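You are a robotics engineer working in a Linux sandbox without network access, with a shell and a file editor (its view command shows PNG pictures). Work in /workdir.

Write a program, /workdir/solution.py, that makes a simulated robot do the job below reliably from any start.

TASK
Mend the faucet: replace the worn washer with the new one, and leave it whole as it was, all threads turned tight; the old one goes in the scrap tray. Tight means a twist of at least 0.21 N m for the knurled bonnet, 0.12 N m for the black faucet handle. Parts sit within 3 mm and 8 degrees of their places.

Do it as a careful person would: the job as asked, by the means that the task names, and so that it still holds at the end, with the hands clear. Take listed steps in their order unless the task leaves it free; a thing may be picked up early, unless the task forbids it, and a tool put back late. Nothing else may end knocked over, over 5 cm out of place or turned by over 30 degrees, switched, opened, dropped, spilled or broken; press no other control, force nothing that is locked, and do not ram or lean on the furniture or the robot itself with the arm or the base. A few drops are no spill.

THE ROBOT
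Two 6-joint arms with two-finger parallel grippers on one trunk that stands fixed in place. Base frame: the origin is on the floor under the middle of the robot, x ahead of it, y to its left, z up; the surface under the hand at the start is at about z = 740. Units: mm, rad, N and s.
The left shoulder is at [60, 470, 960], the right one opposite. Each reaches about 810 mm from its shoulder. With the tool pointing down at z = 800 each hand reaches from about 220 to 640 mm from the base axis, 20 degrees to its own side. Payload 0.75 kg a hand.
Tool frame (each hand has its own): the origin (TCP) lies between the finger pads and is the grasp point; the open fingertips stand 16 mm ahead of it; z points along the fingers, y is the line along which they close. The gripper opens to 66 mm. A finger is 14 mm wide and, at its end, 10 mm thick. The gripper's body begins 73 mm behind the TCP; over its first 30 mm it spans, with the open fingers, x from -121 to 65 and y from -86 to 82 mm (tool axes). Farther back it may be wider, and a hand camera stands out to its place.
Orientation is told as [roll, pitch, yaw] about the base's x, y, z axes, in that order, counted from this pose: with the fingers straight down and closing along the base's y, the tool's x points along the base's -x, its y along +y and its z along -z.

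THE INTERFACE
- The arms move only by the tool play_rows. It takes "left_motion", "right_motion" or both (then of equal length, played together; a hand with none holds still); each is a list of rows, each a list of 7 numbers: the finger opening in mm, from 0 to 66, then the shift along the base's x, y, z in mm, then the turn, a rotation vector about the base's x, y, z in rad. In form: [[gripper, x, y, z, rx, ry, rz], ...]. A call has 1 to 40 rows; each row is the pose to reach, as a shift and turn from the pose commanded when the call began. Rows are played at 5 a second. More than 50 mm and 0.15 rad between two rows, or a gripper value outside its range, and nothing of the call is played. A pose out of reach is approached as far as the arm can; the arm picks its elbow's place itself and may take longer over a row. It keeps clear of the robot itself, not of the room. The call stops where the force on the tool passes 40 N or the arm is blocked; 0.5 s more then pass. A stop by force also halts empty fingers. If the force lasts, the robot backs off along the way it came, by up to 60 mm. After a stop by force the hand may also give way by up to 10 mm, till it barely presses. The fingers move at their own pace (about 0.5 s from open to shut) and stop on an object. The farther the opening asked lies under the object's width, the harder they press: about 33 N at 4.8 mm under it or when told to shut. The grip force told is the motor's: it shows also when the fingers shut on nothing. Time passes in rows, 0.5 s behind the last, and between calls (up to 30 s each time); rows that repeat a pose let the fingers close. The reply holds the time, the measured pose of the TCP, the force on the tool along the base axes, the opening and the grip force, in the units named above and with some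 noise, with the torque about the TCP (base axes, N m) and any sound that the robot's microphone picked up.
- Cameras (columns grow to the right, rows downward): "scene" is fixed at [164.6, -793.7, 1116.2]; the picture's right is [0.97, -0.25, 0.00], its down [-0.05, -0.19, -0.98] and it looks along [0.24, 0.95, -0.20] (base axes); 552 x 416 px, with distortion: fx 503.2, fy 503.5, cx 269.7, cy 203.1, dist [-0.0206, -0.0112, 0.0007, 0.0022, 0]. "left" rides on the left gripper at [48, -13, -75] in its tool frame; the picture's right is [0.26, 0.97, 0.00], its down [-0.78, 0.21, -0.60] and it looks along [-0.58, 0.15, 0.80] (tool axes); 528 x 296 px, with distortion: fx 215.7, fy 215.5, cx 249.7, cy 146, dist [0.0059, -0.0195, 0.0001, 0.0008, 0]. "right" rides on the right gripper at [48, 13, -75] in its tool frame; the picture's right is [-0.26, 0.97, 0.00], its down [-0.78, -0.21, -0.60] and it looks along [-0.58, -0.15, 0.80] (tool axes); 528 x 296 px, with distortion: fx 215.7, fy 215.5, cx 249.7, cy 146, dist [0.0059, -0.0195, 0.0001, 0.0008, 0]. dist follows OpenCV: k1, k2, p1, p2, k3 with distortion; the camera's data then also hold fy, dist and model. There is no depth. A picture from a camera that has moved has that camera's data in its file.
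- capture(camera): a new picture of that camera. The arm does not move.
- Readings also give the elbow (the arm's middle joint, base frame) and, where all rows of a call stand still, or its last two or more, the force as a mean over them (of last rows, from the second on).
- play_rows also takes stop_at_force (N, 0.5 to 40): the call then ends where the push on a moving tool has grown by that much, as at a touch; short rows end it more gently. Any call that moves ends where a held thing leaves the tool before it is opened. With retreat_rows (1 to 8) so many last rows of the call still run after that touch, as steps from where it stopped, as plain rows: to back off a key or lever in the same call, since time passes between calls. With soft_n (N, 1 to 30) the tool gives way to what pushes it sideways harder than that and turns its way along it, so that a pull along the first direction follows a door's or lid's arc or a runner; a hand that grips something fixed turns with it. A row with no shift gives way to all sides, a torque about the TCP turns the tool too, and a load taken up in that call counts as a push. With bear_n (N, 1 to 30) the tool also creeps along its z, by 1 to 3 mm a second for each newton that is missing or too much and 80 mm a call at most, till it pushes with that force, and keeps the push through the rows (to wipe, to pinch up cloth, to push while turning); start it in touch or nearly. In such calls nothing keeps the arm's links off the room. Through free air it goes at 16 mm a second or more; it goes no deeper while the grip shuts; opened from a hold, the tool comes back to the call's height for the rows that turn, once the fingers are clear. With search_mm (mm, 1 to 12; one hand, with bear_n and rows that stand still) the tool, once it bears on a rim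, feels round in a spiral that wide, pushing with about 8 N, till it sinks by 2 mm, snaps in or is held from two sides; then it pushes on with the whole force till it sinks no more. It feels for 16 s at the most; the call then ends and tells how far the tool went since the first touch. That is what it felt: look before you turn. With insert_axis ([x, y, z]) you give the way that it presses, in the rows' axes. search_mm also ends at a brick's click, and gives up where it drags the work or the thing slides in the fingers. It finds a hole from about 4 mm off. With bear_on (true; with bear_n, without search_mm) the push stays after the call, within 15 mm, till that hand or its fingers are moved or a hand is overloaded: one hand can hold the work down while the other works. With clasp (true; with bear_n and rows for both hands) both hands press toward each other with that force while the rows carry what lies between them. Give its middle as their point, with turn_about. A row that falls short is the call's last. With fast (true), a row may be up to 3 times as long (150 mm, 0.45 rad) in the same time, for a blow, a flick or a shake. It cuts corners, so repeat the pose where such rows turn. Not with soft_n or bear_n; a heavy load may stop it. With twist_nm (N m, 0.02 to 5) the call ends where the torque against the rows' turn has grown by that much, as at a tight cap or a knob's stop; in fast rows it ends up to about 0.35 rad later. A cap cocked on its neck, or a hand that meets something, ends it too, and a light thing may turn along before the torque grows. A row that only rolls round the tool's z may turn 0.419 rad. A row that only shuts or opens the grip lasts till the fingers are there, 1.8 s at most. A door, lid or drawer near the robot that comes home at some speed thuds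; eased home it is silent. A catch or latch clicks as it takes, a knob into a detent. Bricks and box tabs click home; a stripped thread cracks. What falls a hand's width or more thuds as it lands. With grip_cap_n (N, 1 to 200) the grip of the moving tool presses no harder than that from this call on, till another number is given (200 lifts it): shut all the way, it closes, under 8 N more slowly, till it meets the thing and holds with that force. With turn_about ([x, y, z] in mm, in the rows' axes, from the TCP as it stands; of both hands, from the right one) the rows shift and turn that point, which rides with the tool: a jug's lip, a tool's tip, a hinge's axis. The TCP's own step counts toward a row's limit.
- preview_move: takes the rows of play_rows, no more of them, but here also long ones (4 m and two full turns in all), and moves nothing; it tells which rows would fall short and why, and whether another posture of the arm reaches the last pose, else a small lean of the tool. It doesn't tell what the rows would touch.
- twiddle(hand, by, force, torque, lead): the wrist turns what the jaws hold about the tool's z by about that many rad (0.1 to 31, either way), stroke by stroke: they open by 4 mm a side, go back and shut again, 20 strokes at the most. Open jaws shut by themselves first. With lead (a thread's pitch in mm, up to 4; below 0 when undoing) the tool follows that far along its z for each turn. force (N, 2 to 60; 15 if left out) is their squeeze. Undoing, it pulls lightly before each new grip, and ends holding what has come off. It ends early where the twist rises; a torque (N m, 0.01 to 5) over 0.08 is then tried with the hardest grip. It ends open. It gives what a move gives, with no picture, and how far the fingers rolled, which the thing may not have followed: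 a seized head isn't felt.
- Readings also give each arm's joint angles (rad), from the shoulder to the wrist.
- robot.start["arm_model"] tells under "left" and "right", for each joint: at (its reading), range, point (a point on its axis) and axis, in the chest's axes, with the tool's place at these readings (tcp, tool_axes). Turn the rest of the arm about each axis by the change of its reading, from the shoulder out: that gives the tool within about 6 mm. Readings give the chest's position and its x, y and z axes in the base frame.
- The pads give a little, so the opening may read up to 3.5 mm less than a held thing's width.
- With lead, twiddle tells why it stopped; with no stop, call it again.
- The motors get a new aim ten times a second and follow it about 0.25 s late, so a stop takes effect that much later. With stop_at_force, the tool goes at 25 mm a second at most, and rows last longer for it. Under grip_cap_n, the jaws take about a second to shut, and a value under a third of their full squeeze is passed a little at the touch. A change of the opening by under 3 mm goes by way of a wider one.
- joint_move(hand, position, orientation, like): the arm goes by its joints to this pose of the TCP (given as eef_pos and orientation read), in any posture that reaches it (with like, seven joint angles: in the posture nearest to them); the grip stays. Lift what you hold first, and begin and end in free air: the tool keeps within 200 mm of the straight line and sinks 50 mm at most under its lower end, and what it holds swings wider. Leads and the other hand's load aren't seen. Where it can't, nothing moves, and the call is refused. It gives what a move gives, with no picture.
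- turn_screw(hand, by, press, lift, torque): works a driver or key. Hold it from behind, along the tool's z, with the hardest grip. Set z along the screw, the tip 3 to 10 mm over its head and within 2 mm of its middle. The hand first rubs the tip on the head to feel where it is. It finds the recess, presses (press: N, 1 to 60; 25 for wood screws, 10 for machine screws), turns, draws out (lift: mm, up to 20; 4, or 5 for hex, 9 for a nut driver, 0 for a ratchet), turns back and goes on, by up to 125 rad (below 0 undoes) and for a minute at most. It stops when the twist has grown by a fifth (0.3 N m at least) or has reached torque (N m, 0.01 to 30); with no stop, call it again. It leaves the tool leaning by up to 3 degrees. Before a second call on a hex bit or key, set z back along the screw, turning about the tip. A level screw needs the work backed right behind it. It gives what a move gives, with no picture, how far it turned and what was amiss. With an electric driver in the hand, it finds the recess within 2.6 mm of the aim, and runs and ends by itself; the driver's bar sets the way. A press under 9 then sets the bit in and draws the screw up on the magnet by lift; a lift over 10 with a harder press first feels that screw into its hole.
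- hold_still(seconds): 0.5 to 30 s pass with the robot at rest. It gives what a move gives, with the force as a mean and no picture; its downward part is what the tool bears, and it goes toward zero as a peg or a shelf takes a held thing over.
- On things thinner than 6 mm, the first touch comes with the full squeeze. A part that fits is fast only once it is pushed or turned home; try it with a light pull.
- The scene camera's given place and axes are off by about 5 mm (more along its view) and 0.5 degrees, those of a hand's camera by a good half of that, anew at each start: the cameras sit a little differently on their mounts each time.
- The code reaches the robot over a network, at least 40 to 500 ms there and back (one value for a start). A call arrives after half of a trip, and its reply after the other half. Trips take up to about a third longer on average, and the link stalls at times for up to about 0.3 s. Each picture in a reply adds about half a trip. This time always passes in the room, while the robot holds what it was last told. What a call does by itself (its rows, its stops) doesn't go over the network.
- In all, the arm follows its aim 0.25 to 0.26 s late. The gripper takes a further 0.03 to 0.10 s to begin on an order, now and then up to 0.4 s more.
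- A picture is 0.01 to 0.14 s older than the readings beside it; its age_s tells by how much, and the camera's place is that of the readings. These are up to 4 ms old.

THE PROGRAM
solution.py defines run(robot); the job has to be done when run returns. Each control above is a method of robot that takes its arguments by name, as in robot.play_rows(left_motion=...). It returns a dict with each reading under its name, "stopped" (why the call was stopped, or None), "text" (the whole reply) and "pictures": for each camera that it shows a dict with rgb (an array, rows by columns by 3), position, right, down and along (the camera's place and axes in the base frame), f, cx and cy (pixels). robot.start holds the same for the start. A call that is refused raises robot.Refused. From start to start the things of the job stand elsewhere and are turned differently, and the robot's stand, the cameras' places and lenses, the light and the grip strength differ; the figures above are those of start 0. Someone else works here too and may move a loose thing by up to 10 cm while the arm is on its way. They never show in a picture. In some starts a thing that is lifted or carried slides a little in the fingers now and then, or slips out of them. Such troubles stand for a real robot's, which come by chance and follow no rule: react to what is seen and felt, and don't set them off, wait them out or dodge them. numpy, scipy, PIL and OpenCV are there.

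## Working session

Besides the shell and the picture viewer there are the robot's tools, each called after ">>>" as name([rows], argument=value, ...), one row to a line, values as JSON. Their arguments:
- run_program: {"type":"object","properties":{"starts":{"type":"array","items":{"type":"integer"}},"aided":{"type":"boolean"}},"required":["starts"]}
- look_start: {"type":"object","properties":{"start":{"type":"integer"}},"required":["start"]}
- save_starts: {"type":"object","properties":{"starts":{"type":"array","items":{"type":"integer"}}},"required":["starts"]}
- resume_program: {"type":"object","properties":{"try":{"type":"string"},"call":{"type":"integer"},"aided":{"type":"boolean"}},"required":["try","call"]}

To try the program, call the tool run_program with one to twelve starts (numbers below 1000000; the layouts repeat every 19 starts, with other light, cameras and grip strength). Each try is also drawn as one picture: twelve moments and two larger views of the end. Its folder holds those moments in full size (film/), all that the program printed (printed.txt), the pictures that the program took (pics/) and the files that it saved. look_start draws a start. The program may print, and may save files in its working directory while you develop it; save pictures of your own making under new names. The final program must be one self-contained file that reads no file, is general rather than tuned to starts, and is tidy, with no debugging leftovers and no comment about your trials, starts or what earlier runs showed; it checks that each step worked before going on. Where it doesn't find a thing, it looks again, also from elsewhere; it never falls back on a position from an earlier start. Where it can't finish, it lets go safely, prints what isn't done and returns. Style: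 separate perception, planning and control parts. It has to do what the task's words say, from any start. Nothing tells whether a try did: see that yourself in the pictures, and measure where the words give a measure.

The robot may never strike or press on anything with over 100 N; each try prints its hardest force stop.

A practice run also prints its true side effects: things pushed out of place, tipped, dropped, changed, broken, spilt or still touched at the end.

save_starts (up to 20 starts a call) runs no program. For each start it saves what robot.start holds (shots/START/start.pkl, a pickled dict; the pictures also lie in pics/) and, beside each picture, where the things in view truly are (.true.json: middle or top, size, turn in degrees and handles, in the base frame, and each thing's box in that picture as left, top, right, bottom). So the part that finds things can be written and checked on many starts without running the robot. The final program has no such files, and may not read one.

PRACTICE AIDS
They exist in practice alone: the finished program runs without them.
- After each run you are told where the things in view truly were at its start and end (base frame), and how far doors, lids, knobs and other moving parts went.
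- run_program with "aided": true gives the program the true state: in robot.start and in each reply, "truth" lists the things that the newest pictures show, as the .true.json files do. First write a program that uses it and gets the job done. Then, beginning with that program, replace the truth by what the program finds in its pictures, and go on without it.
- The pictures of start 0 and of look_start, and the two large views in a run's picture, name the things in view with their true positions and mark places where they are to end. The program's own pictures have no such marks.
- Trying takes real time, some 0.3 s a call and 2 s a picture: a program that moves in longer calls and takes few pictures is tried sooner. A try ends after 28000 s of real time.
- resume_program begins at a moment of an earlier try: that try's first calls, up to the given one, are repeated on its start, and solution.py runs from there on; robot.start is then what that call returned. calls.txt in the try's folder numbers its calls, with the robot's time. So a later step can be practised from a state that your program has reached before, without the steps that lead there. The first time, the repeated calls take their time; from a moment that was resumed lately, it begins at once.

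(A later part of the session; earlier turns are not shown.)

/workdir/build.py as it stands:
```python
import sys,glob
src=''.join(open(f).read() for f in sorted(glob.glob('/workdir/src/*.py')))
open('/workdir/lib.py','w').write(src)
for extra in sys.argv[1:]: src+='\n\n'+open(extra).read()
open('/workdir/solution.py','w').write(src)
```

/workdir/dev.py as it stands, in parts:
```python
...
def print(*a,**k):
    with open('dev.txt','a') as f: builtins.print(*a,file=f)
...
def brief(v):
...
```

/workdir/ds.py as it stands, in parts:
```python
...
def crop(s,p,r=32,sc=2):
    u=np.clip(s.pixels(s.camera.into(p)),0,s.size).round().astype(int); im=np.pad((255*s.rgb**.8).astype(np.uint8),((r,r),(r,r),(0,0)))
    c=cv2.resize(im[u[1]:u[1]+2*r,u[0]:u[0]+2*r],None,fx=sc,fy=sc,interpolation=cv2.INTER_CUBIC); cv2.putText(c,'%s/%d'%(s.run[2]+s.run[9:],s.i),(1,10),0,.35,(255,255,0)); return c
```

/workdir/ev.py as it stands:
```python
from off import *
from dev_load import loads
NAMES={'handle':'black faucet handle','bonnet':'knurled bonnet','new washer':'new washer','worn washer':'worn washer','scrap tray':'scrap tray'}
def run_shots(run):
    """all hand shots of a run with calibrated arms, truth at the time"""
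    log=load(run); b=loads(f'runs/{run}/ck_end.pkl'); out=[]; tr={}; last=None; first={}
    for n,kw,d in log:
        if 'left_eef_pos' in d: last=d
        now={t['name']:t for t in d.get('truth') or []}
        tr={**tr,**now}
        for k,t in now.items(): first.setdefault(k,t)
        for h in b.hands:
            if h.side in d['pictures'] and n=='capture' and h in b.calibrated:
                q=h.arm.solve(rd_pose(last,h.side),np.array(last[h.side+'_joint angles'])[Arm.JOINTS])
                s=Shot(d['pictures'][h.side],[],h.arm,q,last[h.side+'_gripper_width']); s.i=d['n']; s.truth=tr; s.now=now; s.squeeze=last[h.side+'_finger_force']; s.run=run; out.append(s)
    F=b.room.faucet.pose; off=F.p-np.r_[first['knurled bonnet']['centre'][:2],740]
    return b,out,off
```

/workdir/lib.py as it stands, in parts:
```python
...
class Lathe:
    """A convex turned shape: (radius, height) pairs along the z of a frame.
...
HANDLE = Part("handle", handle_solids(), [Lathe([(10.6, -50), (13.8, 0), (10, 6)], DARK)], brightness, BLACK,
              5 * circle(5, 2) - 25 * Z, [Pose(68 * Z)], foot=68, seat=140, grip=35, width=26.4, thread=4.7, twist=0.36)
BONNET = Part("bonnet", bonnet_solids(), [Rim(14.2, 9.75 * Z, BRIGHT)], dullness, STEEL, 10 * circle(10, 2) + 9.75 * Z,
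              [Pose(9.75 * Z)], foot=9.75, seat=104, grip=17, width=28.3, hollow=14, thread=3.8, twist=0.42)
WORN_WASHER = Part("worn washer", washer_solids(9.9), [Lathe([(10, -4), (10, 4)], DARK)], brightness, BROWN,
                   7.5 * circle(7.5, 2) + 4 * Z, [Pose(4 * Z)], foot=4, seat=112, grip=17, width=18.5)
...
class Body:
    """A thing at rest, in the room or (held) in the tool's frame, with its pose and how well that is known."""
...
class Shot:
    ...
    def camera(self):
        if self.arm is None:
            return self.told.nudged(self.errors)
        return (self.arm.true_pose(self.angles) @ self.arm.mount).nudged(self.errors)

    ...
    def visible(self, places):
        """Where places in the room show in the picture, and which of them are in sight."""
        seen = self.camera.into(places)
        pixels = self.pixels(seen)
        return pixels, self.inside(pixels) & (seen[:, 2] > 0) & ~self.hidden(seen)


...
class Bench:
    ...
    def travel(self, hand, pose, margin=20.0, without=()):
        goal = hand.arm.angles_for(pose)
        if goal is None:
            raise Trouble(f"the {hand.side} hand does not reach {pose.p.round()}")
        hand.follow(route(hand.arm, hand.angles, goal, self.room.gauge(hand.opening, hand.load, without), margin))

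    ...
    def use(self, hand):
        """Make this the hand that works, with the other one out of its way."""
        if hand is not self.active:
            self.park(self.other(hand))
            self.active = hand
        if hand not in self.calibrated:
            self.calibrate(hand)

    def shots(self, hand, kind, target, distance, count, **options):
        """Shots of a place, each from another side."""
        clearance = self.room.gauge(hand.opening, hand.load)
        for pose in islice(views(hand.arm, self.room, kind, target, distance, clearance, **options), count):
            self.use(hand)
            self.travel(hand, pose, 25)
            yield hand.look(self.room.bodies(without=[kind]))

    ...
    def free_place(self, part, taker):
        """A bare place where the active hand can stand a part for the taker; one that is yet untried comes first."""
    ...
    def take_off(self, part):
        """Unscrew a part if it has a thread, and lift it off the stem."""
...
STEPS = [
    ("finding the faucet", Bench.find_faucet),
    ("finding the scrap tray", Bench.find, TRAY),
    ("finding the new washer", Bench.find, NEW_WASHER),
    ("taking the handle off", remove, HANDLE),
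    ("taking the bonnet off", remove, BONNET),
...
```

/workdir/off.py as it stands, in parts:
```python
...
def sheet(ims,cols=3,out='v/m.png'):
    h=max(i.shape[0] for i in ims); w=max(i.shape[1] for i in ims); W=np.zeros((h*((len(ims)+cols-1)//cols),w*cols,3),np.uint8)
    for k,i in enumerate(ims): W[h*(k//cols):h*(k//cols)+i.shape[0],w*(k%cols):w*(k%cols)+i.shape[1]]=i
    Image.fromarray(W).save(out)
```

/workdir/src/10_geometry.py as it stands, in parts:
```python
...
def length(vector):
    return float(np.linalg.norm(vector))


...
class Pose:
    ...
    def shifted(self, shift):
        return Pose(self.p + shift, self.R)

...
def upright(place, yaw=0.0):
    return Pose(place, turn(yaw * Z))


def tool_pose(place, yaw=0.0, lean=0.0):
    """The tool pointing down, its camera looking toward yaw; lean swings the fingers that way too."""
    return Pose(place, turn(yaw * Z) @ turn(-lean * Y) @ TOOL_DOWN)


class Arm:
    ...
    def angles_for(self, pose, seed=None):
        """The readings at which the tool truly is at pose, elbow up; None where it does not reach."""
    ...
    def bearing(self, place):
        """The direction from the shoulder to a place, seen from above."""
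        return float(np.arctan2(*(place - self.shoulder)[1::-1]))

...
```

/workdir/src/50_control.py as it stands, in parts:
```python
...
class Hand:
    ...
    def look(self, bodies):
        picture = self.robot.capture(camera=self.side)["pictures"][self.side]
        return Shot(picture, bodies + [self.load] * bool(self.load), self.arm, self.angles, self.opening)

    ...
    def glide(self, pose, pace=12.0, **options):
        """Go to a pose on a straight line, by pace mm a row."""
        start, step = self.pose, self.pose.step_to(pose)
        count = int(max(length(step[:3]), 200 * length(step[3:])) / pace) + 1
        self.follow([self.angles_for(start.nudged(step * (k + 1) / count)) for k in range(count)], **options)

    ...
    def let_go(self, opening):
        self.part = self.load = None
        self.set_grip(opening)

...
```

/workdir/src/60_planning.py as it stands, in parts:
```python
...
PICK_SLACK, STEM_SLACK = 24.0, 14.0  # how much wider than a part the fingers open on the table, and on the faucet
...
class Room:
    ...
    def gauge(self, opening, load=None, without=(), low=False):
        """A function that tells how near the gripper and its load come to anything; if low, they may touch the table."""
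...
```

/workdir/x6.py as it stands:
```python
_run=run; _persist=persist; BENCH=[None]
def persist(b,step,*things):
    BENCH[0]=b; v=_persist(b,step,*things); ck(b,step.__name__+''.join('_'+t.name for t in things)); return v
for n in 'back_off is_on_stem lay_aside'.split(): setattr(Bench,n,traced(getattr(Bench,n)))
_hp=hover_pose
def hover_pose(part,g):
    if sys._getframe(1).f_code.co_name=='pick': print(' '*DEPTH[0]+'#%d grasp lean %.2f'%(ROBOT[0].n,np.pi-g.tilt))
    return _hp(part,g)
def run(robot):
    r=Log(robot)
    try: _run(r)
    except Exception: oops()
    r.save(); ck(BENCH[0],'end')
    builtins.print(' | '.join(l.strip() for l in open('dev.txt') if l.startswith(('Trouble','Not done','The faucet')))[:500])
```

View /workdir/v/m.png

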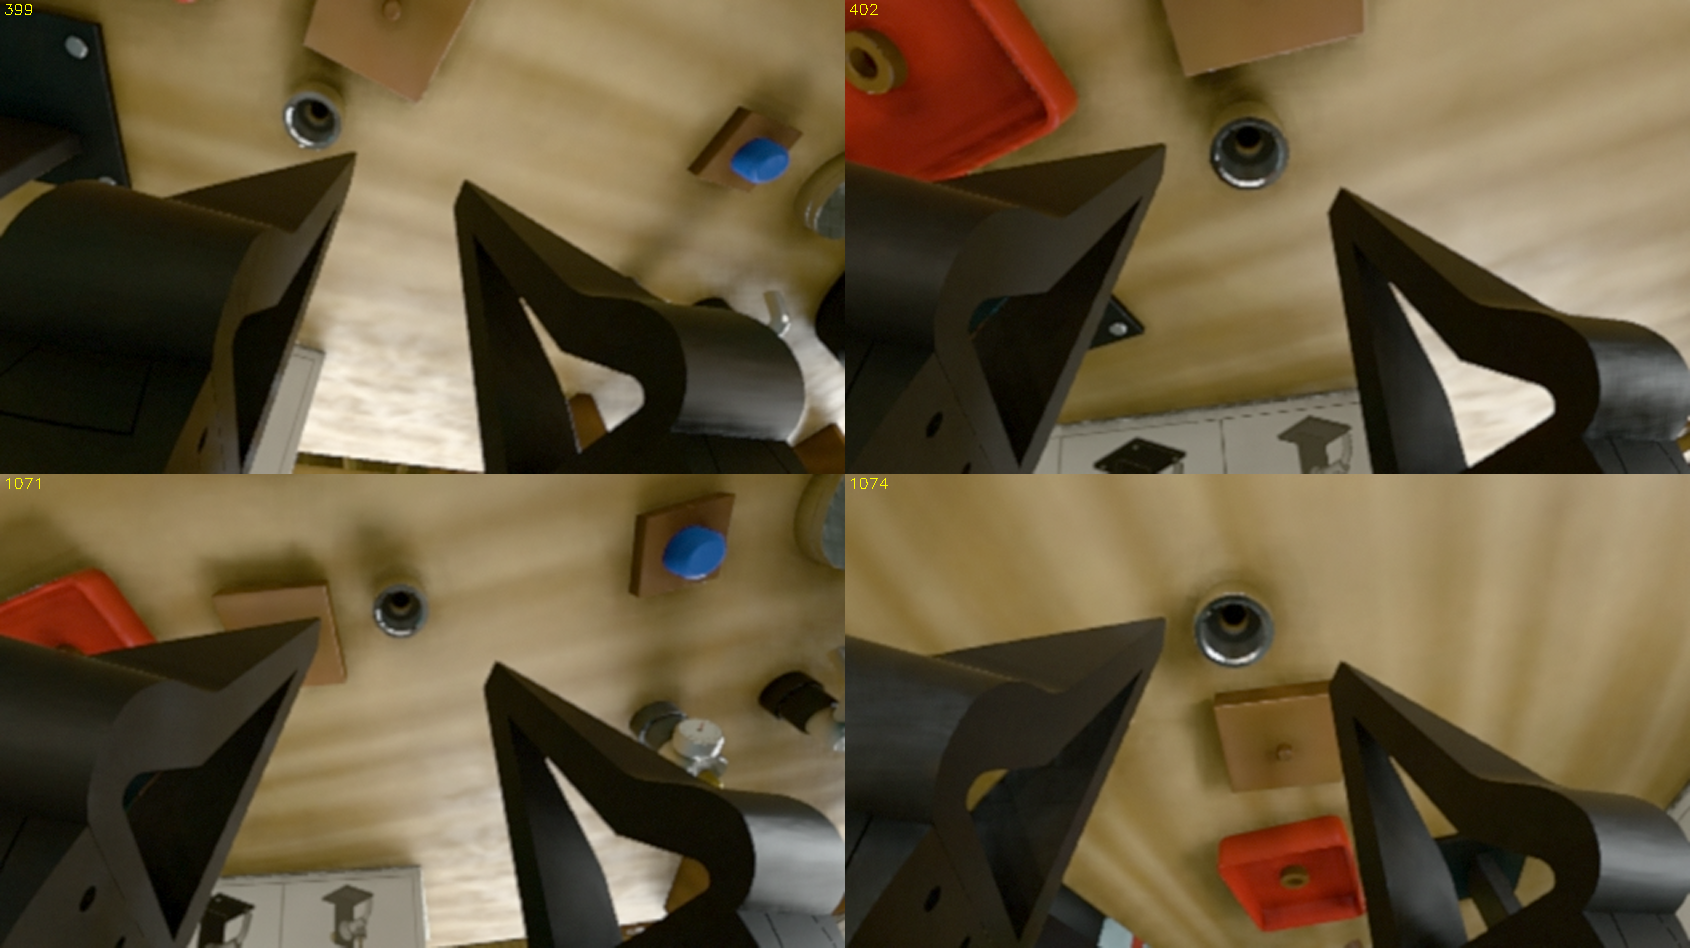

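```bash
cd /workdir && cp -r src src_ctx8a && cat > x9.py <<'E'
NAMES={'handle':'black faucet handle','bonnet':'knurled bonnet','new washer':'new washer','worn washer':'worn washer','scrap tray':'scrap tray'}
def dropdrill(b):
    h=b.main; rng=np.random.default_rng(int(abs(b.room.faucet.pose.p[0]*1000))%100000); R=b.robot
    off=b.room.faucet.pose.p-np.r_[[t for t in R.start['truth'] if t['name']=='knurled bonnet'][0]['centre'][:2],740]
    for part in (HANDLE,BONNET,WORN_WASHER):
        if part not in b.mounted: continue
        b.use(h); place=b.free_place(part,h); b.take_off(part); cl=b.room.gauge(h.opening,h.load)
        for k in range(300):
            lean=rng.uniform(.4,.9) if part is HANDLE else rng.uniform(.9,1.5)
            pose=tool_pose(place+rng.uniform(60,110)*Z,h.arm.bearing(place)+rng.uniform(-2.4,2.4),lean*rng.choice([-1,1]))
            if h.arm.angles_for(pose) is not None and cl(pose)>20: break
        print('DROP',part.name,brief(pose)); b.travel(h,pose); h.let_go(part.width+PICK_SLACK); R.hold_still(seconds=3)
        h.glide(pose.shifted(-20*pose.R[:,2]+20*Z))
        R.truth.pop(NAMES[part.name]); 
        for s in b.shots(h,part,place,340,3):
            if NAMES[part.name] in R.truth: break
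        t=R.truth.get(NAMES[part.name]); print('LANDED',t)
        if not t or t['centre'][2]<730: continue
        p=np.array(t['centre'])+off
        b.room.things[part]=Body([Lathe([(38 if part is HANDLE else 15,-10),(38 if part is HANDLE else 15,14)])],upright(p))
        list(b.shots(h,part,p,190,5))
        cl=b.room.gauge(h.opening); n=0
        for k in range(100):
            pose=hover_pose(part,tool_pose(p+5*Z,h.arm.bearing(p)+rng.uniform(-2.4,2.4),rng.uniform(-.5,.7)))
            if h.arm.angles_for(pose) is not None and cl(pose)>8:
                b.travel(h,pose); h.look([]); n+=1
                if n==4: break
STEPS[3:]=[('drill',dropdrill)]
E
python build.py dev.py x6.py x9.py && python -c "import solution" && echo ok
```

```text
ok
```

>>> run_program(starts=[2,5,7,9,10,11,13,14,15,17,18,6], aided=true)

```text
start 2: the program ran to its end; ended at 525 s after 192 calls; force stops 0; side effects: bf worn was dropped, not set down; picture: runs/019_start2/film.png
truly, at the start (base frame, mm): new washer middle [392.0, 129.0, 756.0], turned -70.0 degrees; knurled bonnet middle [400.0, -60.0, 854.0], turned -90.0 degrees; black faucet handle middle [400.0, -60.0, 917.0], turned -90.0 degrees; scrap top [421.0, -227.0, 744.0], turned -86.0 degrees; washer block middle [392.0, 129.0, 749.0], turned -70.0 degrees; scrap tray middle [421.0, -227.0, 751.0], turned -86.0 degrees; blue relief valve middle [370.0, 330.0, 754.0], turned 90.0 degrees; yellow pressure knob middle [260.0, 345.0, 747.0], turned 90.0 degrees; valve rest middle [370.0, 330.0, 745.0], turned -90.0 degrees
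truly, at the end (base frame, mm): new washer middle [392.0, 129.0, 756.0], turned -70.0 degrees; knurled bonnet middle [301.0, -248.0, 750.0], turned -130.0 degrees; black faucet handle middle [308.0, -151.0, 753.0], turned 0.0 degrees; scrap top [421.0, -227.0, 744.0], turned -86.0 degrees; teal tap handle middle [260.0, 430.0, 767.0], turned 90.0 degrees; yellow pressure knob middle [260.0, 345.0, 747.0], turned 90.0 degrees; blue relief valve middle [370.0, 330.0, 754.0], turned 90.0 degrees; keg lid middle [370.0, 420.0, 749.0], turned 90.0 degrees; valve rest middle [370.0, 330.0, 745.0], turned -90.0 degrees; mini keg middle [400.0, 600.0, 843.0], turned -90.0 degrees; grey gas regulator middle [485.0, 335.0, 772.0], turned -90.0 degrees; black beer tap middle [474.0, 420.0, 772.0], turned -90.0 degrees; scrap tray middle [421.0, -227.0, 751.0], turned -86.0 degrees; washer block middle [392.0, 129.0, 749.0], turned -70.0 degrees
The faucet is mended.

start 5: the program ran to its end; ended at 619 s after 209 calls; force stops 0; side effects: bf worn was dropped, not set down; picture: runs/019_start5/film.png
truly, at the start (base frame, mm): new washer middle [330.0, -78.0, 756.0], turned -109.0 degrees; knurled bonnet middle [400.0, -110.0, 854.0], turned -90.0 degrees; black faucet handle middle [400.0, -110.0, 917.0], turned -90.0 degrees; scrap top [433.0, -303.0, 744.0], turned -61.0 degrees; mini keg middle [400.0, 550.0, 843.0], turned -90.0 degrees; black beer tap middle [474.0, 370.0, 772.0], turned -90.0 degrees; keg lid middle [370.0, 370.0, 749.0], turned 90.0 degrees; teal tap handle middle [260.0, 380.0, 767.0], turned 90.0 degrees; leaflet middle [724.0, 550.0, 973.0], turned -90.0 degrees; scrap tray middle [433.0, -303.0, 751.0], turned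 -61.0 degrees; grey gas regulator middle [485.0, 285.0, 772.0], turned -90.0 degrees; blue relief valve middle [370.0, 280.0, 754.0], turned 90.0 degrees; valve rest middle [370.0, 280.0, 745.0], turned -90.0 degrees; washer block middle [330.0, -78.0, 749.0], turned -109.0 degrees; leaflet riser middle [725.0, 550.0, 790.0], turned -90.0 degrees
truly, at the end (base frame, mm): new washer middle [330.0, -78.0, 756.0], turned -109.0 degrees; knurled bonnet middle [277.0, -185.0, 750.0], turned 54.0 degrees; black faucet handle middle [356.0, -317.0, 753.0], turned 39.0 degrees; worn washer middle [290.0, -152.0, 744.0], turned 81.0 degrees; scrap top [433.0, -303.0, 744.0], turned -61.0 degrees; teal tap handle middle [260.0, 380.0, 767.0], turned 90.0 degrees; keg lid middle [370.0, 370.0, 749.0], turned 90.0 degrees; blue relief valve middle [370.0, 280.0, 754.0], turned 90.0 degrees; mini keg middle [400.0, 550.0, 843.0], turned -90.0 degrees; valve rest middle [370.0, 280.0, 745.0], turned -90.0 degrees; scrap tray middle [433.0, -303.0, 751.0], turned -61.0 degrees; black beer tap middle [474.0, 370.0, 772.0], turned -90.0 degrees; grey gas regulator middle [485.0, 285.0, 772.0], turned -90.0 degrees
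The faucet is mended.

start 7: the program ran to its end; ended at 606 s after 223 calls; force stops 0; side effects: none; picture: runs/019_start7/film.png
truly, at the start (base frame, mm): new washer middle [380.0, 80.0, 756.0], turned -124.0 degrees; knurled bonnet middle [400.0, -60.0, 854.0], turned -90.0 degrees; black faucet handle middle [400.0, -60.0, 917.0], turned -90.0 degrees; scrap top [442.0, -252.0, 744.0], turned -103.0 degrees; washer block middle [380.0, 80.0, 749.0], turned -124.0 degrees; scrap tray middle [442.0, -252.0, 751.0], turned -103.0 degrees; blue relief valve middle [370.0, 330.0, 754.0], turned 90.0 degrees; yellow pressure knob middle [260.0, 345.0, 747.0], turned 90.0 degrees; valve rest middle [370.0, 330.0, 745.0], turned -90.0 degrees
truly, at the end (base frame, mm): new washer middle [380.0, 80.0, 756.0], turned -124.0 degrees; knurled bonnet middle [285.0, -301.0, 750.0], turned -82.0 degrees; black faucet handle middle [305.0, -159.0, 753.0], turned -64.0 degrees; worn washer middle [382.0, -322.0, 744.0], turned -100.0 degrees; scrap top [442.0, -252.0, 744.0], turned -103.0 degrees; teal tap handle middle [260.0, 430.0, 767.0], turned 90.0 degrees; yellow pressure knob middle [260.0, 345.0, 747.0], turned 90.0 degrees; blue relief valve middle [370.0, 330.0, 754.0], turned 90.0 degrees; keg lid middle [370.0, 420.0, 749.0], turned 90.0 degrees; valve rest middle [370.0, 330.0, 745.0], turned -90.0 degrees; grey gas regulator middle [485.0, 335.0, 772.0], turned -90.0 degrees; black beer tap middle [474.0, 420.0, 772.0], turned -90.0 degrees; mini keg middle [400.0, 600.0, 843.0], turned -90.0 degrees; scrap tray middle [442.0, -252.0, 751.0], turned -103.0 degrees
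The faucet is mended.

start 9: the program ran to its end; ended at 603 s after 192 calls; force stops 0; side effects: bf worn on the floor; bf worn was dropped, not set down; picture: runs/019_start9/film.png
truly, at the start (base frame, mm): new washer middle [503.0, 69.0, 756.0], turned -77.0 degrees; knurled bonnet middle [450.0, -60.0, 854.0], turned -90.0 degrees; black faucet handle middle [450.0, -60.0, 917.0], turned -90.0 degrees; scrap top [511.0, -236.0, 744.0], turned -64.0 degrees; washer block middle [503.0, 69.0, 749.0], turned -77.0 degrees; scrap tray middle [511.0, -236.0, 751.0], turned -64.0 degrees; yellow pressure knob middle [310.0, 345.0, 747.0], turned 90.0 degrees; blue relief valve middle [420.0, 330.0, 754.0], turned 90.0 degrees
truly, at the end (base frame, mm): new washer middle [503.0, 69.0, 756.0], turned -77.0 degrees; knurled bonnet middle [394.0, -262.0, 750.0], turned -114.0 degrees; black faucet handle middle [371.0, -168.0, 753.0], turned -165.0 degrees; scrap top [511.0, -236.0, 744.0], turned -64.0 degrees; teal tap handle middle [310.0, 430.0, 767.0], turned 90.0 degrees; yellow pressure knob middle [310.0, 345.0, 747.0], turned 90.0 degrees; keg lid middle [420.0, 420.0, 749.0], turned 90.0 degrees; mini keg middle [450.0, 600.0, 843.0], turned -90.0 degrees; grey gas regulator middle [535.0, 335.0, 772.0], turned -90.0 degrees; scrap tray middle [511.0, -236.0, 751.0], turned -64.0 degrees
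The faucet is mended.

start 10: the program ran to its end; ended at 542 s after 190 calls; force stops 0; side effects: bf worn on the floor; bf worn was dropped, not set down; picture: runs/019_start10/film.png
truly, at the start (base frame, mm): new washer middle [380.0, 89.0, 756.0], turned -71.0 degrees; knurled bonnet middle [450.0, -60.0, 854.0], turned -90.0 degrees; black faucet handle middle [450.0, -60.0, 917.0], turned -90.0 degrees; scrap top [477.0, -253.0, 744.0], turned -123.0 degrees; washer block middle [380.0, 89.0, 749.0], turned -71.0 degrees; scrap tray middle [477.0, -253.0, 751.0], turned -123.0 degrees; yellow pressure knob middle [310.0, 345.0, 747.0], turned 90.0 degrees; blue relief valve middle [420.0, 330.0, 754.0], turned 90.0 degrees; valve rest middle [420.0, 330.0, 745.0], turned -90.0 degrees
truly, at the end (base frame, mm): new washer middle [380.0, 89.0, 756.0], turned -71.0 degrees; knurled bonnet middle [367.0, -251.0, 750.0], turned -57.0 degrees; black faucet handle middle [345.0, -115.0, 753.0], turned 30.0 degrees; scrap top [477.0, -253.0, 744.0], turned -123.0 degrees; teal tap handle middle [310.0, 430.0, 767.0], turned 90.0 degrees; yellow pressure knob middle [310.0, 345.0, 747.0], turned 90.0 degrees; blue relief valve middle [420.0, 330.0, 754.0], turned 90.0 degrees; keg lid middle [420.0, 420.0, 749.0], turned 90.0 degrees; valve rest middle [420.0, 330.0, 745.0], turned -90.0 degrees; mini keg middle [450.0, 600.0, 843.0], turned -90.0 degrees; scrap tray middle [477.0, -253.0, 751.0], turned -123.0 degrees; grey gas regulator middle [535.0, 335.0, 772.0], turned -90.0 degrees; black beer tap middle [524.0, 420.0, 772.0], turned -90.0 degrees
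The faucet is mended.

start 11: the program ran to its end; ended at 607 s after 228 calls; force stops 0; side effects: bf worn was dropped, not set down; picture: runs/019_start11/film.png
truly, at the start (base frame, mm): new washer middle [296.0, -13.0, 756.0], turned -89.0 degrees; knurled bonnet middle [450.0, -110.0, 854.0], turned -90.0 degrees; black faucet handle middle [450.0, -110.0, 917.0], turned -90.0 degrees; scrap top [441.0, -271.0, 744.0], turned -61.0 degrees; mini keg middle [450.0, 550.0, 843.0], turned -90.0 degrees; teal tap handle middle [310.0, 380.0, 767.0], turned 90.0 degrees; keg lid middle [420.0, 370.0, 749.0], turned 90.0 degrees; black beer tap middle [524.0, 370.0, 772.0], turned -90.0 degrees; scrap tray middle [441.0, -271.0, 751.0], turned -61.0 degrees; blue relief valve middle [420.0, 280.0, 754.0], turned 90.0 degrees; yellow pressure knob middle [310.0, 295.0, 747.0], turned 90.0 degrees; valve rest middle [420.0, 280.0, 745.0], turned -90.0 degrees; grey gas regulator middle [535.0, 285.0, 772.0], turned -90.0 degrees; leaflet middle [774.0, 550.0, 973.0], turned -90.0 degrees; washer block middle [296.0, -13.0, 749.0], turned -89.0 degrees
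truly, at the end (base frame, mm): new washer middle [296.0, -13.0, 756.0], turned -89.0 degrees; knurled bonnet middle [273.0, -223.0, 750.0], turned 16.0 degrees; black faucet handle middle [341.0, -319.0, 753.0], turned 174.0 degrees; worn washer middle [238.0, -151.0, 744.0], turned -18.0 degrees; teal tap handle middle [310.0, 380.0, 767.0], turned 90.0 degrees; yellow pressure knob middle [310.0, 295.0, 747.0], turned 90.0 degrees; keg lid middle [420.0, 370.0, 749.0], turned 90.0 degrees; blue relief valve middle [420.0, 280.0, 754.0], turned 90.0 degrees; valve rest middle [420.0, 280.0, 745.0], turned -90.0 degrees; mini keg middle [450.0, 550.0, 843.0], turned -90.0 degrees; scrap tray middle [441.0, -271.0, 751.0], turned -61.0 degrees; black beer tap middle [524.0, 370.0, 772.0], turned -90.0 degrees; grey gas regulator middle [535.0, 285.0, 772.0], turned -90.0 degrees
The faucet is mended.

start 13: the program ran to its end; ended at 606 s after 210 calls; force stops 0; side effects: none; picture: runs/019_start13/film.png
truly, at the start (base frame, mm): new washer middle [440.0, 132.0, 756.0], turned -84.0 degrees; knurled bonnet middle [450.0, -60.0, 854.0], turned -90.0 degrees; black faucet handle middle [450.0, -60.0, 917.0], turned -90.0 degrees; scrap top [349.0, -7.0, 744.0], turned -157.0 degrees; scrap tray middle [349.0, -7.0, 751.0], turned -157.0 degrees; washer block middle [440.0, 132.0, 749.0], turned -84.0 degrees; yellow pressure knob middle [310.0, 345.0, 747.0], turned 90.0 degrees; blue relief valve middle [420.0, 330.0, 754.0], turned 90.0 degrees; valve rest middle [420.0, 330.0, 745.0], turned -90.0 degrees
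truly, at the end (base frame, mm): new washer middle [440.0, 132.0, 756.0], turned -84.0 degrees; knurled bonnet middle [447.0, -242.0, 755.0], turned 11.0 degrees; black faucet handle middle [347.0, -156.0, 753.0], turned -141.0 degrees; scrap top [349.0, -7.0, 744.0], turned -157.0 degrees; teal tap handle middle [310.0, 430.0, 767.0], turned 90.0 degrees; yellow pressure knob middle [310.0, 345.0, 747.0], turned 90.0 degrees; blue relief valve middle [420.0, 330.0, 754.0], turned 90.0 degrees; keg lid middle [420.0, 420.0, 749.0], turned 90.0 degrees; valve rest middle [420.0, 330.0, 745.0], turned -90.0 degrees; mini keg middle [450.0, 600.0, 843.0], turned -90.0 degrees; grey gas regulator middle [535.0, 335.0, 772.0], turned -90.0 degrees; black beer tap middle [524.0, 420.0, 772.0], turned -90.0 degrees
The faucet is mended.

start 14: the program ran to its end; ended at 568 s after 186 calls; force stops 0; side effects: bf worn was dropped, not set down; picture: runs/019_start14/film.png
truly, at the start (base frame, mm): new washer middle [368.0, -44.0, 756.0], turned -95.0 degrees; knurled bonnet middle [400.0, -160.0, 854.0], turned -90.0 degrees; black faucet handle middle [400.0, -160.0, 917.0], turned -90.0 degrees; scrap top [482.0, -356.0, 744.0], turned -112.0 degrees; mini keg middle [400.0, 500.0, 843.0], turned -90.0 degrees; leaflet middle [724.0, 500.0, 973.0], turned -90.0 degrees; black beer tap middle [474.0, 320.0, 772.0], turned -90.0 degrees; keg lid middle [370.0, 320.0, 749.0], turned 90.0 degrees; teal tap handle middle [260.0, 330.0, 767.0], turned 90.0 degrees; scrap tray middle [482.0, -356.0, 751.0], turned -112.0 degrees; grey gas regulator middle [485.0, 235.0, 772.0], turned -90.0 degrees; blue relief valve middle [370.0, 230.0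, 754.0], turned 90.0 degrees; washer block middle [368.0, -44.0, 749.0], turned -95.0 degrees; valve rest middle [370.0, 230.0, 745.0], turned -90.0 degrees; leaflet riser middle [725.0, 500.0, 790.0], turned -90.0 degrees; yellow pressure knob middle [260.0, 245.0, 747.0], turned 90.0 degrees
truly, at the end (base frame, mm): new washer middle [368.0, -44.0, 756.0], turned -95.0 degrees; knurled bonnet middle [285.0, -149.0, 750.0], turned -53.0 degrees; black faucet handle middle [331.0, -265.0, 753.0], turned -28.0 degrees; worn washer middle [227.0, -260.0, 744.0], turned 123.0 degrees; scrap top [482.0, -356.0, 744.0], turned -112.0 degrees; mini keg middle [400.0, 500.0, 843.0], turned -90.0 degrees; keg lid middle [370.0, 320.0, 749.0], turned 90.0 degrees; blue relief valve middle [370.0, 230.0, 754.0], turned 90.0 degrees; valve rest middle [370.0, 230.0, 745.0], turned -90.0 degrees; black beer tap middle [474.0, 320.0, 772.0], turned -90.0 degrees; scrap tray middle [482.0, -356.0, 751.0], turned -112.0 degrees; grey gas regulator middle [485.0, 235.0, 772.0], turned -90.0 degrees
Trouble: there is no free way for the hand. | The faucet is mended.

start 15: the program ran to its end; ended at 515 s after 192 calls; force stops 0; side effects: bf handle on the floor; bf worn was dropped, not set down; picture: runs/019_start15/film.png
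truly, at the start (base frame, mm): new washer middle [409.0, -55.0, 756.0], turned -60.0 degrees; knurled bonnet middle [500.0, -110.0, 854.0], turned -90.0 degrees; black faucet handle middle [500.0, -110.0, 917.0], turned -90.0 degrees; scrap top [501.0, -249.0, 744.0], turned -6.0 degrees; washer block middle [409.0, -55.0, 749.0], turned -60.0 degrees; yellow pressure knob middle [360.0, 295.0, 747.0], turned 90.0 degrees
truly, at the end (base frame, mm): new washer middle [409.0, -55.0, 756.0], turned -60.0 degrees; knurled bonnet middle [402.0, -222.0, 750.0], turned 68.0 degrees; black faucet handle middle [353.0, -166.0, 13.0], turned -66.0 degrees; worn washer middle [428.0, -140.0, 744.0], turned 94.0 degrees; scrap top [501.0, -249.0, 744.0], turned -6.0 degrees; teal tap handle middle [360.0, 380.0, 767.0], turned 90.0 degrees; yellow pressure knob middle [360.0, 295.0, 747.0], turned 90.0 degrees; keg lid middle [470.0, 370.0, 749.0], turned 90.0 degrees; blue relief valve middle [470.0, 280.0, 754.0], turned 90.0 degrees; valve rest middle [470.0, 280.0, 745.0], turned -90.0 degrees; mini keg middle [500.0, 550.0, 843.0], turned -90.0 degrees; scrap tray middle [501.0, -249.0, 751.0], turned -6.0 degrees
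The faucet is mended.

start 17: the program ran to its end; ended at 557 s after 186 calls; force stops 0; side effects: bf worn on the floor; bf worn was dropped, not set down; picture: runs/019_start17/film.png
truly, at the start (base frame, mm): new washer middle [353.0, 33.0, 756.0], turned -51.0 degrees; knurled bonnet middle [400.0, -60.0, 854.0], turned -90.0 degrees; black faucet handle middle [400.0, -60.0, 917.0], turned -90.0 degrees; scrap top [407.0, -130.0, 748.0], turned -168.0 degrees; washer block middle [353.0, 33.0, 749.0], turned -51.0 degrees; scrap tray middle [407.0, -130.0, 755.0], turned -168.0 degrees; blue relief valve middle [370.0, 330.0, 754.0], turned 90.0 degrees; yellow pressure knob middle [260.0, 345.0, 747.0], turned 90.0 degrees; valve rest middle [370.0, 330.0, 745.0], turned -90.0 degrees
truly, at the end (base frame, mm): new washer middle [353.0, 33.0, 756.0], turned -51.0 degrees; knurled bonnet middle [392.0, -292.0, 750.0], turned 21.0 degrees; black faucet handle middle [281.0, -117.0, 753.0], turned -146.0 degrees; scrap top [407.0, -130.0, 748.0], turned -168.0 degrees; teal tap handle middle [260.0, 430.0, 767.0], turned 90.0 degrees; yellow pressure knob middle [260.0, 345.0, 747.0], turned 90.0 degrees; blue relief valve middle [370.0, 330.0, 754.0], turned 90.0 degrees; keg lid middle [370.0, 420.0, 749.0], turned 90.0 degrees; valve rest middle [370.0, 330.0, 745.0], turned -90.0 degrees; mini keg middle [400.0, 600.0, 843.0], turned -90.0 degrees; grey gas regulator middle [485.0, 335.0, 772.0], turned -90.0 degrees; scrap tray middle [407.0, -130.0, 755.0], turned -168.0 degrees
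The faucet is mended.

start 18: the program ran to its end; ended at 588 s after 225 calls; force stops 0; side effects: bf worn was dropped, not set down; picture: runs/019_start18/film.png
truly, at the start (base frame, mm): new washer middle [413.0, 45.0, 756.0], turned -53.0 degrees; knurled bonnet middle [500.0, -110.0, 854.0], turned -90.0 degrees; black faucet handle middle [500.0, -110.0, 917.0], turned -90.0 degrees; scrap top [456.0, -198.0, 744.0], turned 134.0 degrees; washer block middle [413.0, 45.0, 749.0], turned -53.0 degrees; scrap tray middle [456.0, -198.0, 751.0], turned 134.0 degrees; yellow pressure knob middle [360.0, 295.0, 747.0], turned 90.0 degrees
truly, at the end (base frame, mm): new washer middle [413.0, 45.0, 756.0], turned -53.0 degrees; knurled bonnet middle [338.0, -172.0, 755.0], turned 8.0 degrees; black faucet handle middle [313.0, 33.0, 753.0], turned -143.0 degrees; worn washer middle [323.0, -345.0, 744.0], turned 121.0 degrees; scrap top [456.0, -198.0, 744.0], turned 134.0 degrees; teal tap handle middle [360.0, 380.0, 767.0], turned 90.0 degrees; yellow pressure knob middle [360.0, 295.0, 747.0], turned 90.0 degrees; keg lid middle [470.0, 370.0, 749.0], turned 90.0 degrees; blue relief valve middle [470.0, 280.0, 754.0], turned 90.0 degrees; valve rest middle [470.0, 280.0, 745.0], turned -90.0 degrees; mini keg middle [500.0, 550.0, 843.0], turned -90.0 degrees; scrap tray middle [456.0, -198.0, 751.0], turned 134.0 degrees
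The faucet is mended.

start 6: the program ran to its end; ended at 572 s after 212 calls; force stops 0; side effects: none; picture: runs/019_start6/film.png
truly, at the start (base frame, mm): new washer middle [455.0, 77.0, 756.0], turned -70.0 degrees; knurled bonnet middle [500.0, -110.0, 854.0], turned -90.0 degrees; black faucet handle middle [500.0, -110.0, 917.0], turned -90.0 degrees; scrap top [394.0, -103.0, 744.0], turned 90.0 degrees; scrap tray middle [394.0, -103.0, 751.0], turned 90.0 degrees; washer block middle [455.0, 77.0, 749.0], turned -70.0 degrees; yellow pressure knob middle [360.0, 295.0, 747.0], turned 90.0 degrees; blue relief valve middle [470.0, 280.0, 754.0], turned 90.0 degrees; teal tap handle middle [360.0, 380.0, 767.0], turned 90.0 degrees
truly, at the end (base frame, mm): new washer middle [455.0, 77.0, 756.0], turned -70.0 degrees; knurled bonnet middle [327.0, -232.0, 755.0], turned -15.0 degrees; black faucet handle middle [456.0, -220.0, 753.0], turned -93.0 degrees; worn washer middle [515.0, -369.0, 744.0], turned 100.0 degrees; scrap top [394.0, -103.0, 744.0], turned 90.0 degrees; teal tap handle middle [360.0, 380.0, 767.0], turned 90.0 degrees; yellow pressure knob middle [360.0, 295.0, 747.0], turned 90.0 degrees; keg lid middle [470.0, 370.0, 749.0], turned 90.0 degrees; blue relief valve middle [470.0, 280.0, 754.0], turned 90.0 degrees; valve rest middle [470.0, 280.0, 745.0], turned -90.0 degrees; mini keg middle [500.0, 550.0, 843.0], turned -90.0 degrees
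The faucet is mended.
```

```bash
cd /workdir; grep -h "LANDED\|DROP" runs/019_start*/dev.txt | sed -E "s/'size'[^]]*\],//; s/, 'foot_top.*//; s/'name': //" | paste - - | cut -c1-190; cat > t51.py <<'E'
from ds import *
import glob,sys
# sheet of fallen parts
key=sys.argv[1]; ims=[]
for run in sorted(glob.glob('runs/019_start*')):
    run=run[5:]; b,S,off=run_shots(run); row=[]
    for s in S:
        t=s.now.get(NAMES[key])
        if t and 730<t['centre'][2]<760 and s.squeeze<20:
            p=np.array(t['centre'])+off; d=length(s.camera.p-p)
            if d<230 and s.visible(p[None])[1][0]: row.append((s,p))
    r=int(sys.argv[2])
    row=row[:9]
    ims+=[crop(s,p,r,int(sys.argv[3])) for s,p in row]+[np.zeros((4,4,3),np.uint8)]*(9-len(row)) if row else []
sheet(ims,9)
E
OMP_NUM_THREADS=1 python t51.py bonnet 30 3
```

```text
DROP handle <[ 373.2 -154.2  832.3] t[ 18.1 -29.1]>	LANDED {'black faucet handle', 'centre': [345.0, -115.0, 753.0],  'yaw': 30.0, 'tilt': 87
DROP bonnet <[ 342.5 -254.   848.9] t[-48.4   1.7]>	LANDED {'knurled bonnet', 'centre': [367.0, -251.0, 750.0],  'yaw': -57.0, 'tilt': 180
DROP worn washer <[ 282.7 -233.6  827.2] t[-53.5  10.6]>	LANDED {'worn washer', 'centre': [235.0, -221.0, 4.0],  'yaw': 95.0, 'tilt': 180
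DROP handle <[ 335.3 -170.7  845.3] t[-1.2 43.2]>	LANDED {'black faucet handle', 'centre': [341.0, -319.0, 753.0],  'yaw': 174.0, 'tilt': 88
DROP bonnet <[ 315.2 -110.7  810.1] t[ 6.  54.3]>	LANDED {'knurled bonnet', 'centre': [315.0, -145.0, 750.0],  'yaw': 22.0, 'tilt': 180
DROP worn washer <[ 375.3 -180.7  847.1] t[-36.2  31.5]>	LANDED {'worn washer', 'centre': [238.0, -151.0, 744.0],  'yaw': -18.0, 'tilt': 0
DROP handle <[ 356.4 -147.   808.1] t[ 14.5 -20.6]>	LANDED {'black faucet handle', 'centre': [347.0, -156.0, 753.0],  'yaw': -141.0, 'tilt': 88
DROP bonnet <[ 437.2 -236.2  813.6] t[-9.6 49.2]>	LANDED {'knurled bonnet', 'centre': [447.0, -242.0, 755.0],  'yaw': 11.0, 'tilt': 90
DROP worn washer <[ 357.7 -287.   816. ] t[ 16.3 -46.5]>	LANDED {'worn washer', 'centre': [490.0, -326.0, 744.0],  'yaw': -174.0, 'tilt': 180
DROP handle <[ 317.  -249.7  802.5] t[ 9.5 38.2]>	LANDED {'black faucet handle', 'centre': [331.0, -265.0, 753.0],  'yaw': -28.0, 'tilt': 88
DROP bonnet <[285.9 -99.9 807.7] t[-52.7   6.4]>	DROP worn washer <[ 266.3 -150.   845.9] t[-14.5  54. ]>
LANDED {'worn washer', 'centre': [227.0, -260.0, 744.0],  'yaw': 123.0, 'tilt': 180	DROP handle <[ 377.1 -161.3  841.1] t[35.5 21.6]>
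LANDED {'black faucet handle', 'centre': [353.0, -166.0, 13.0],  'yaw': -66.0, 'tilt': 88	DROP bonnet <[ 377.  -201.3  847.6] t[-41.7  34.7]>
LANDED {'knurled bonnet', 'centre': [402.0, -222.0, 750.0],  'yaw': 68.0, 'tilt': 180	DROP worn washer <[ 357.1 -141.3  845.2] t[43.5 13.9]>
LANDED {'worn washer', 'centre': [428.0, -140.0, 744.0],  'yaw': 94.0, 'tilt': 180	DROP handle <[266.7 -97.4 826.2] t[-17.4  21.6]>
LANDED {'black faucet handle', 'centre': [281.0, -117.0, 753.0],  'yaw': -146.0, 'tilt': 88	DROP bonnet <[ 397.7 -256.5  822.7] t[ 9.4 48.2]>
LANDED {'knurled bonnet', 'centre': [392.0, -292.0, 750.0],  'yaw': 21.0, 'tilt': 180	DROP worn washer <[ 307.7 -247.1  834.4] t[-27.   48.2]>
LANDED {'worn washer', 'centre': [311.0, -313.0, 10.0],  'yaw': 92.0, 'tilt': 90	DROP handle <[358.6 -93.4 830.3] t[  7.3 -38.4]>
LANDED {'black faucet handle', 'centre': [313.0, 33.0, 753.0],  'yaw': -143.0, 'tilt': 88	DROP bonnet <[ 329.1 -123.9  843.6] t[-14.2  54.5]>
LANDED {'knurled bonnet', 'centre': [338.0, -172.0, 755.0],  'yaw': 8.0, 'tilt': 90	DROP worn washer <[ 371.4 -273.2  848.6] t[-44.8  28.4]>
LANDED {'worn washer', 'centre': [385.0, -281.0, 744.0],  'yaw': 123.0, 'tilt': 180	DROP handle <[ 300.7 -143.7  803.9] t[-3.4 22.1]>
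LANDED {'black faucet handle', 'centre': [308.0, -151.0, 753.0],  'yaw': 0.0, 'tilt': 88	DROP bonnet <[ 299.5 -283.7  842.4] t[  0.  -48.8]>
LANDED {'knurled bonnet', 'centre': [301.0, -248.0, 750.0],  'yaw': -130.0, 'tilt': 180	DROP worn washer <[ 259.2 -313.4  848.4] t[-27.2  36.1]>
LANDED {'worn washer', 'centre': [-21.0, -189.0, 50.0],  'yaw': 87.0, 'tilt': 0	DROP handle <[ 311.  -204.3  831.7] t[-2.  43.2]>
LANDED {'black faucet handle', 'centre': [356.0, -317.0, 753.0],  'yaw': 39.0, 'tilt': 88	DROP bonnet <[ 261.4 -163.9  825.1] t[-25.8  50.6]>
LANDED {'knurled bonnet', 'centre': [277.0, -185.0, 750.0],  'yaw': 54.0, 'tilt': 180	DROP worn washer <[ 341.  -214.6  816. ] t[-20.3  42.2]>
LANDED {'worn washer', 'centre': [290.0, -152.0, 744.0],  'yaw': 81.0, 'tilt': 0	DROP handle <[ 454.4 -241.5  821.9] t[27.2 -1.5]>
LANDED {'black faucet handle', 'centre': [456.0, -220.0, 753.0],  'yaw': -93.0, 'tilt': 88	DROP bonnet <[ 324.4 -231.7  849.1] t[12.  47.9]>
LANDED {'knurled bonnet', 'centre': [327.0, -232.0, 755.0],  'yaw': -15.0, 'tilt': 90	DROP worn washer <[ 494.6 -351.4  820.6] t[-6.7 54. ]>
LANDED {'worn washer', 'centre': [515.0, -369.0, 744.0],  'yaw': 100.0, 'tilt': 0	DROP handle <[ 316.7 -150.3  849.1] t[26.   9.5]>
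LANDED {'black faucet handle', 'centre': [305.0, -159.0, 753.0],  'yaw': -64.0, 'tilt': 88	DROP bonnet <[ 307.  -290.3  846.7] t[-42.5 -19.2]>
LANDED {'knurled bonnet', 'centre': [285.0, -301.0, 750.0],  'yaw': -82.0, 'tilt': 0	DROP worn washer <[ 346.9 -260.2  811.8] t[ 15.  -44.2]>
LANDED {'worn washer', 'centre': [382.0, -322.0, 744.0],  'yaw': -100.0, 'tilt': 0	DROP handle <[ 354.9 -141.4  810.4] t[-6.4 27.4]>
LANDED {'black faucet handle', 'centre': [371.0, -168.0, 753.0],  'yaw': -165.0, 'tilt': 88	DROP bonnet <[ 396.8 -280.9  822.2] t[ 17.8 -45.4]>
LANDED {'knurled bonnet', 'centre': [394.0, -262.0, 750.0],  'yaw': -114.0, 'tilt': 180	DROP worn washer <[ 266.4 -252.6  834.9] t[-16.1  43.4]>
LANDED {'worn washer', 'centre': [1236.0, -138.0, 10.0],  'yaw': 158.0, 'tilt': 90	
```

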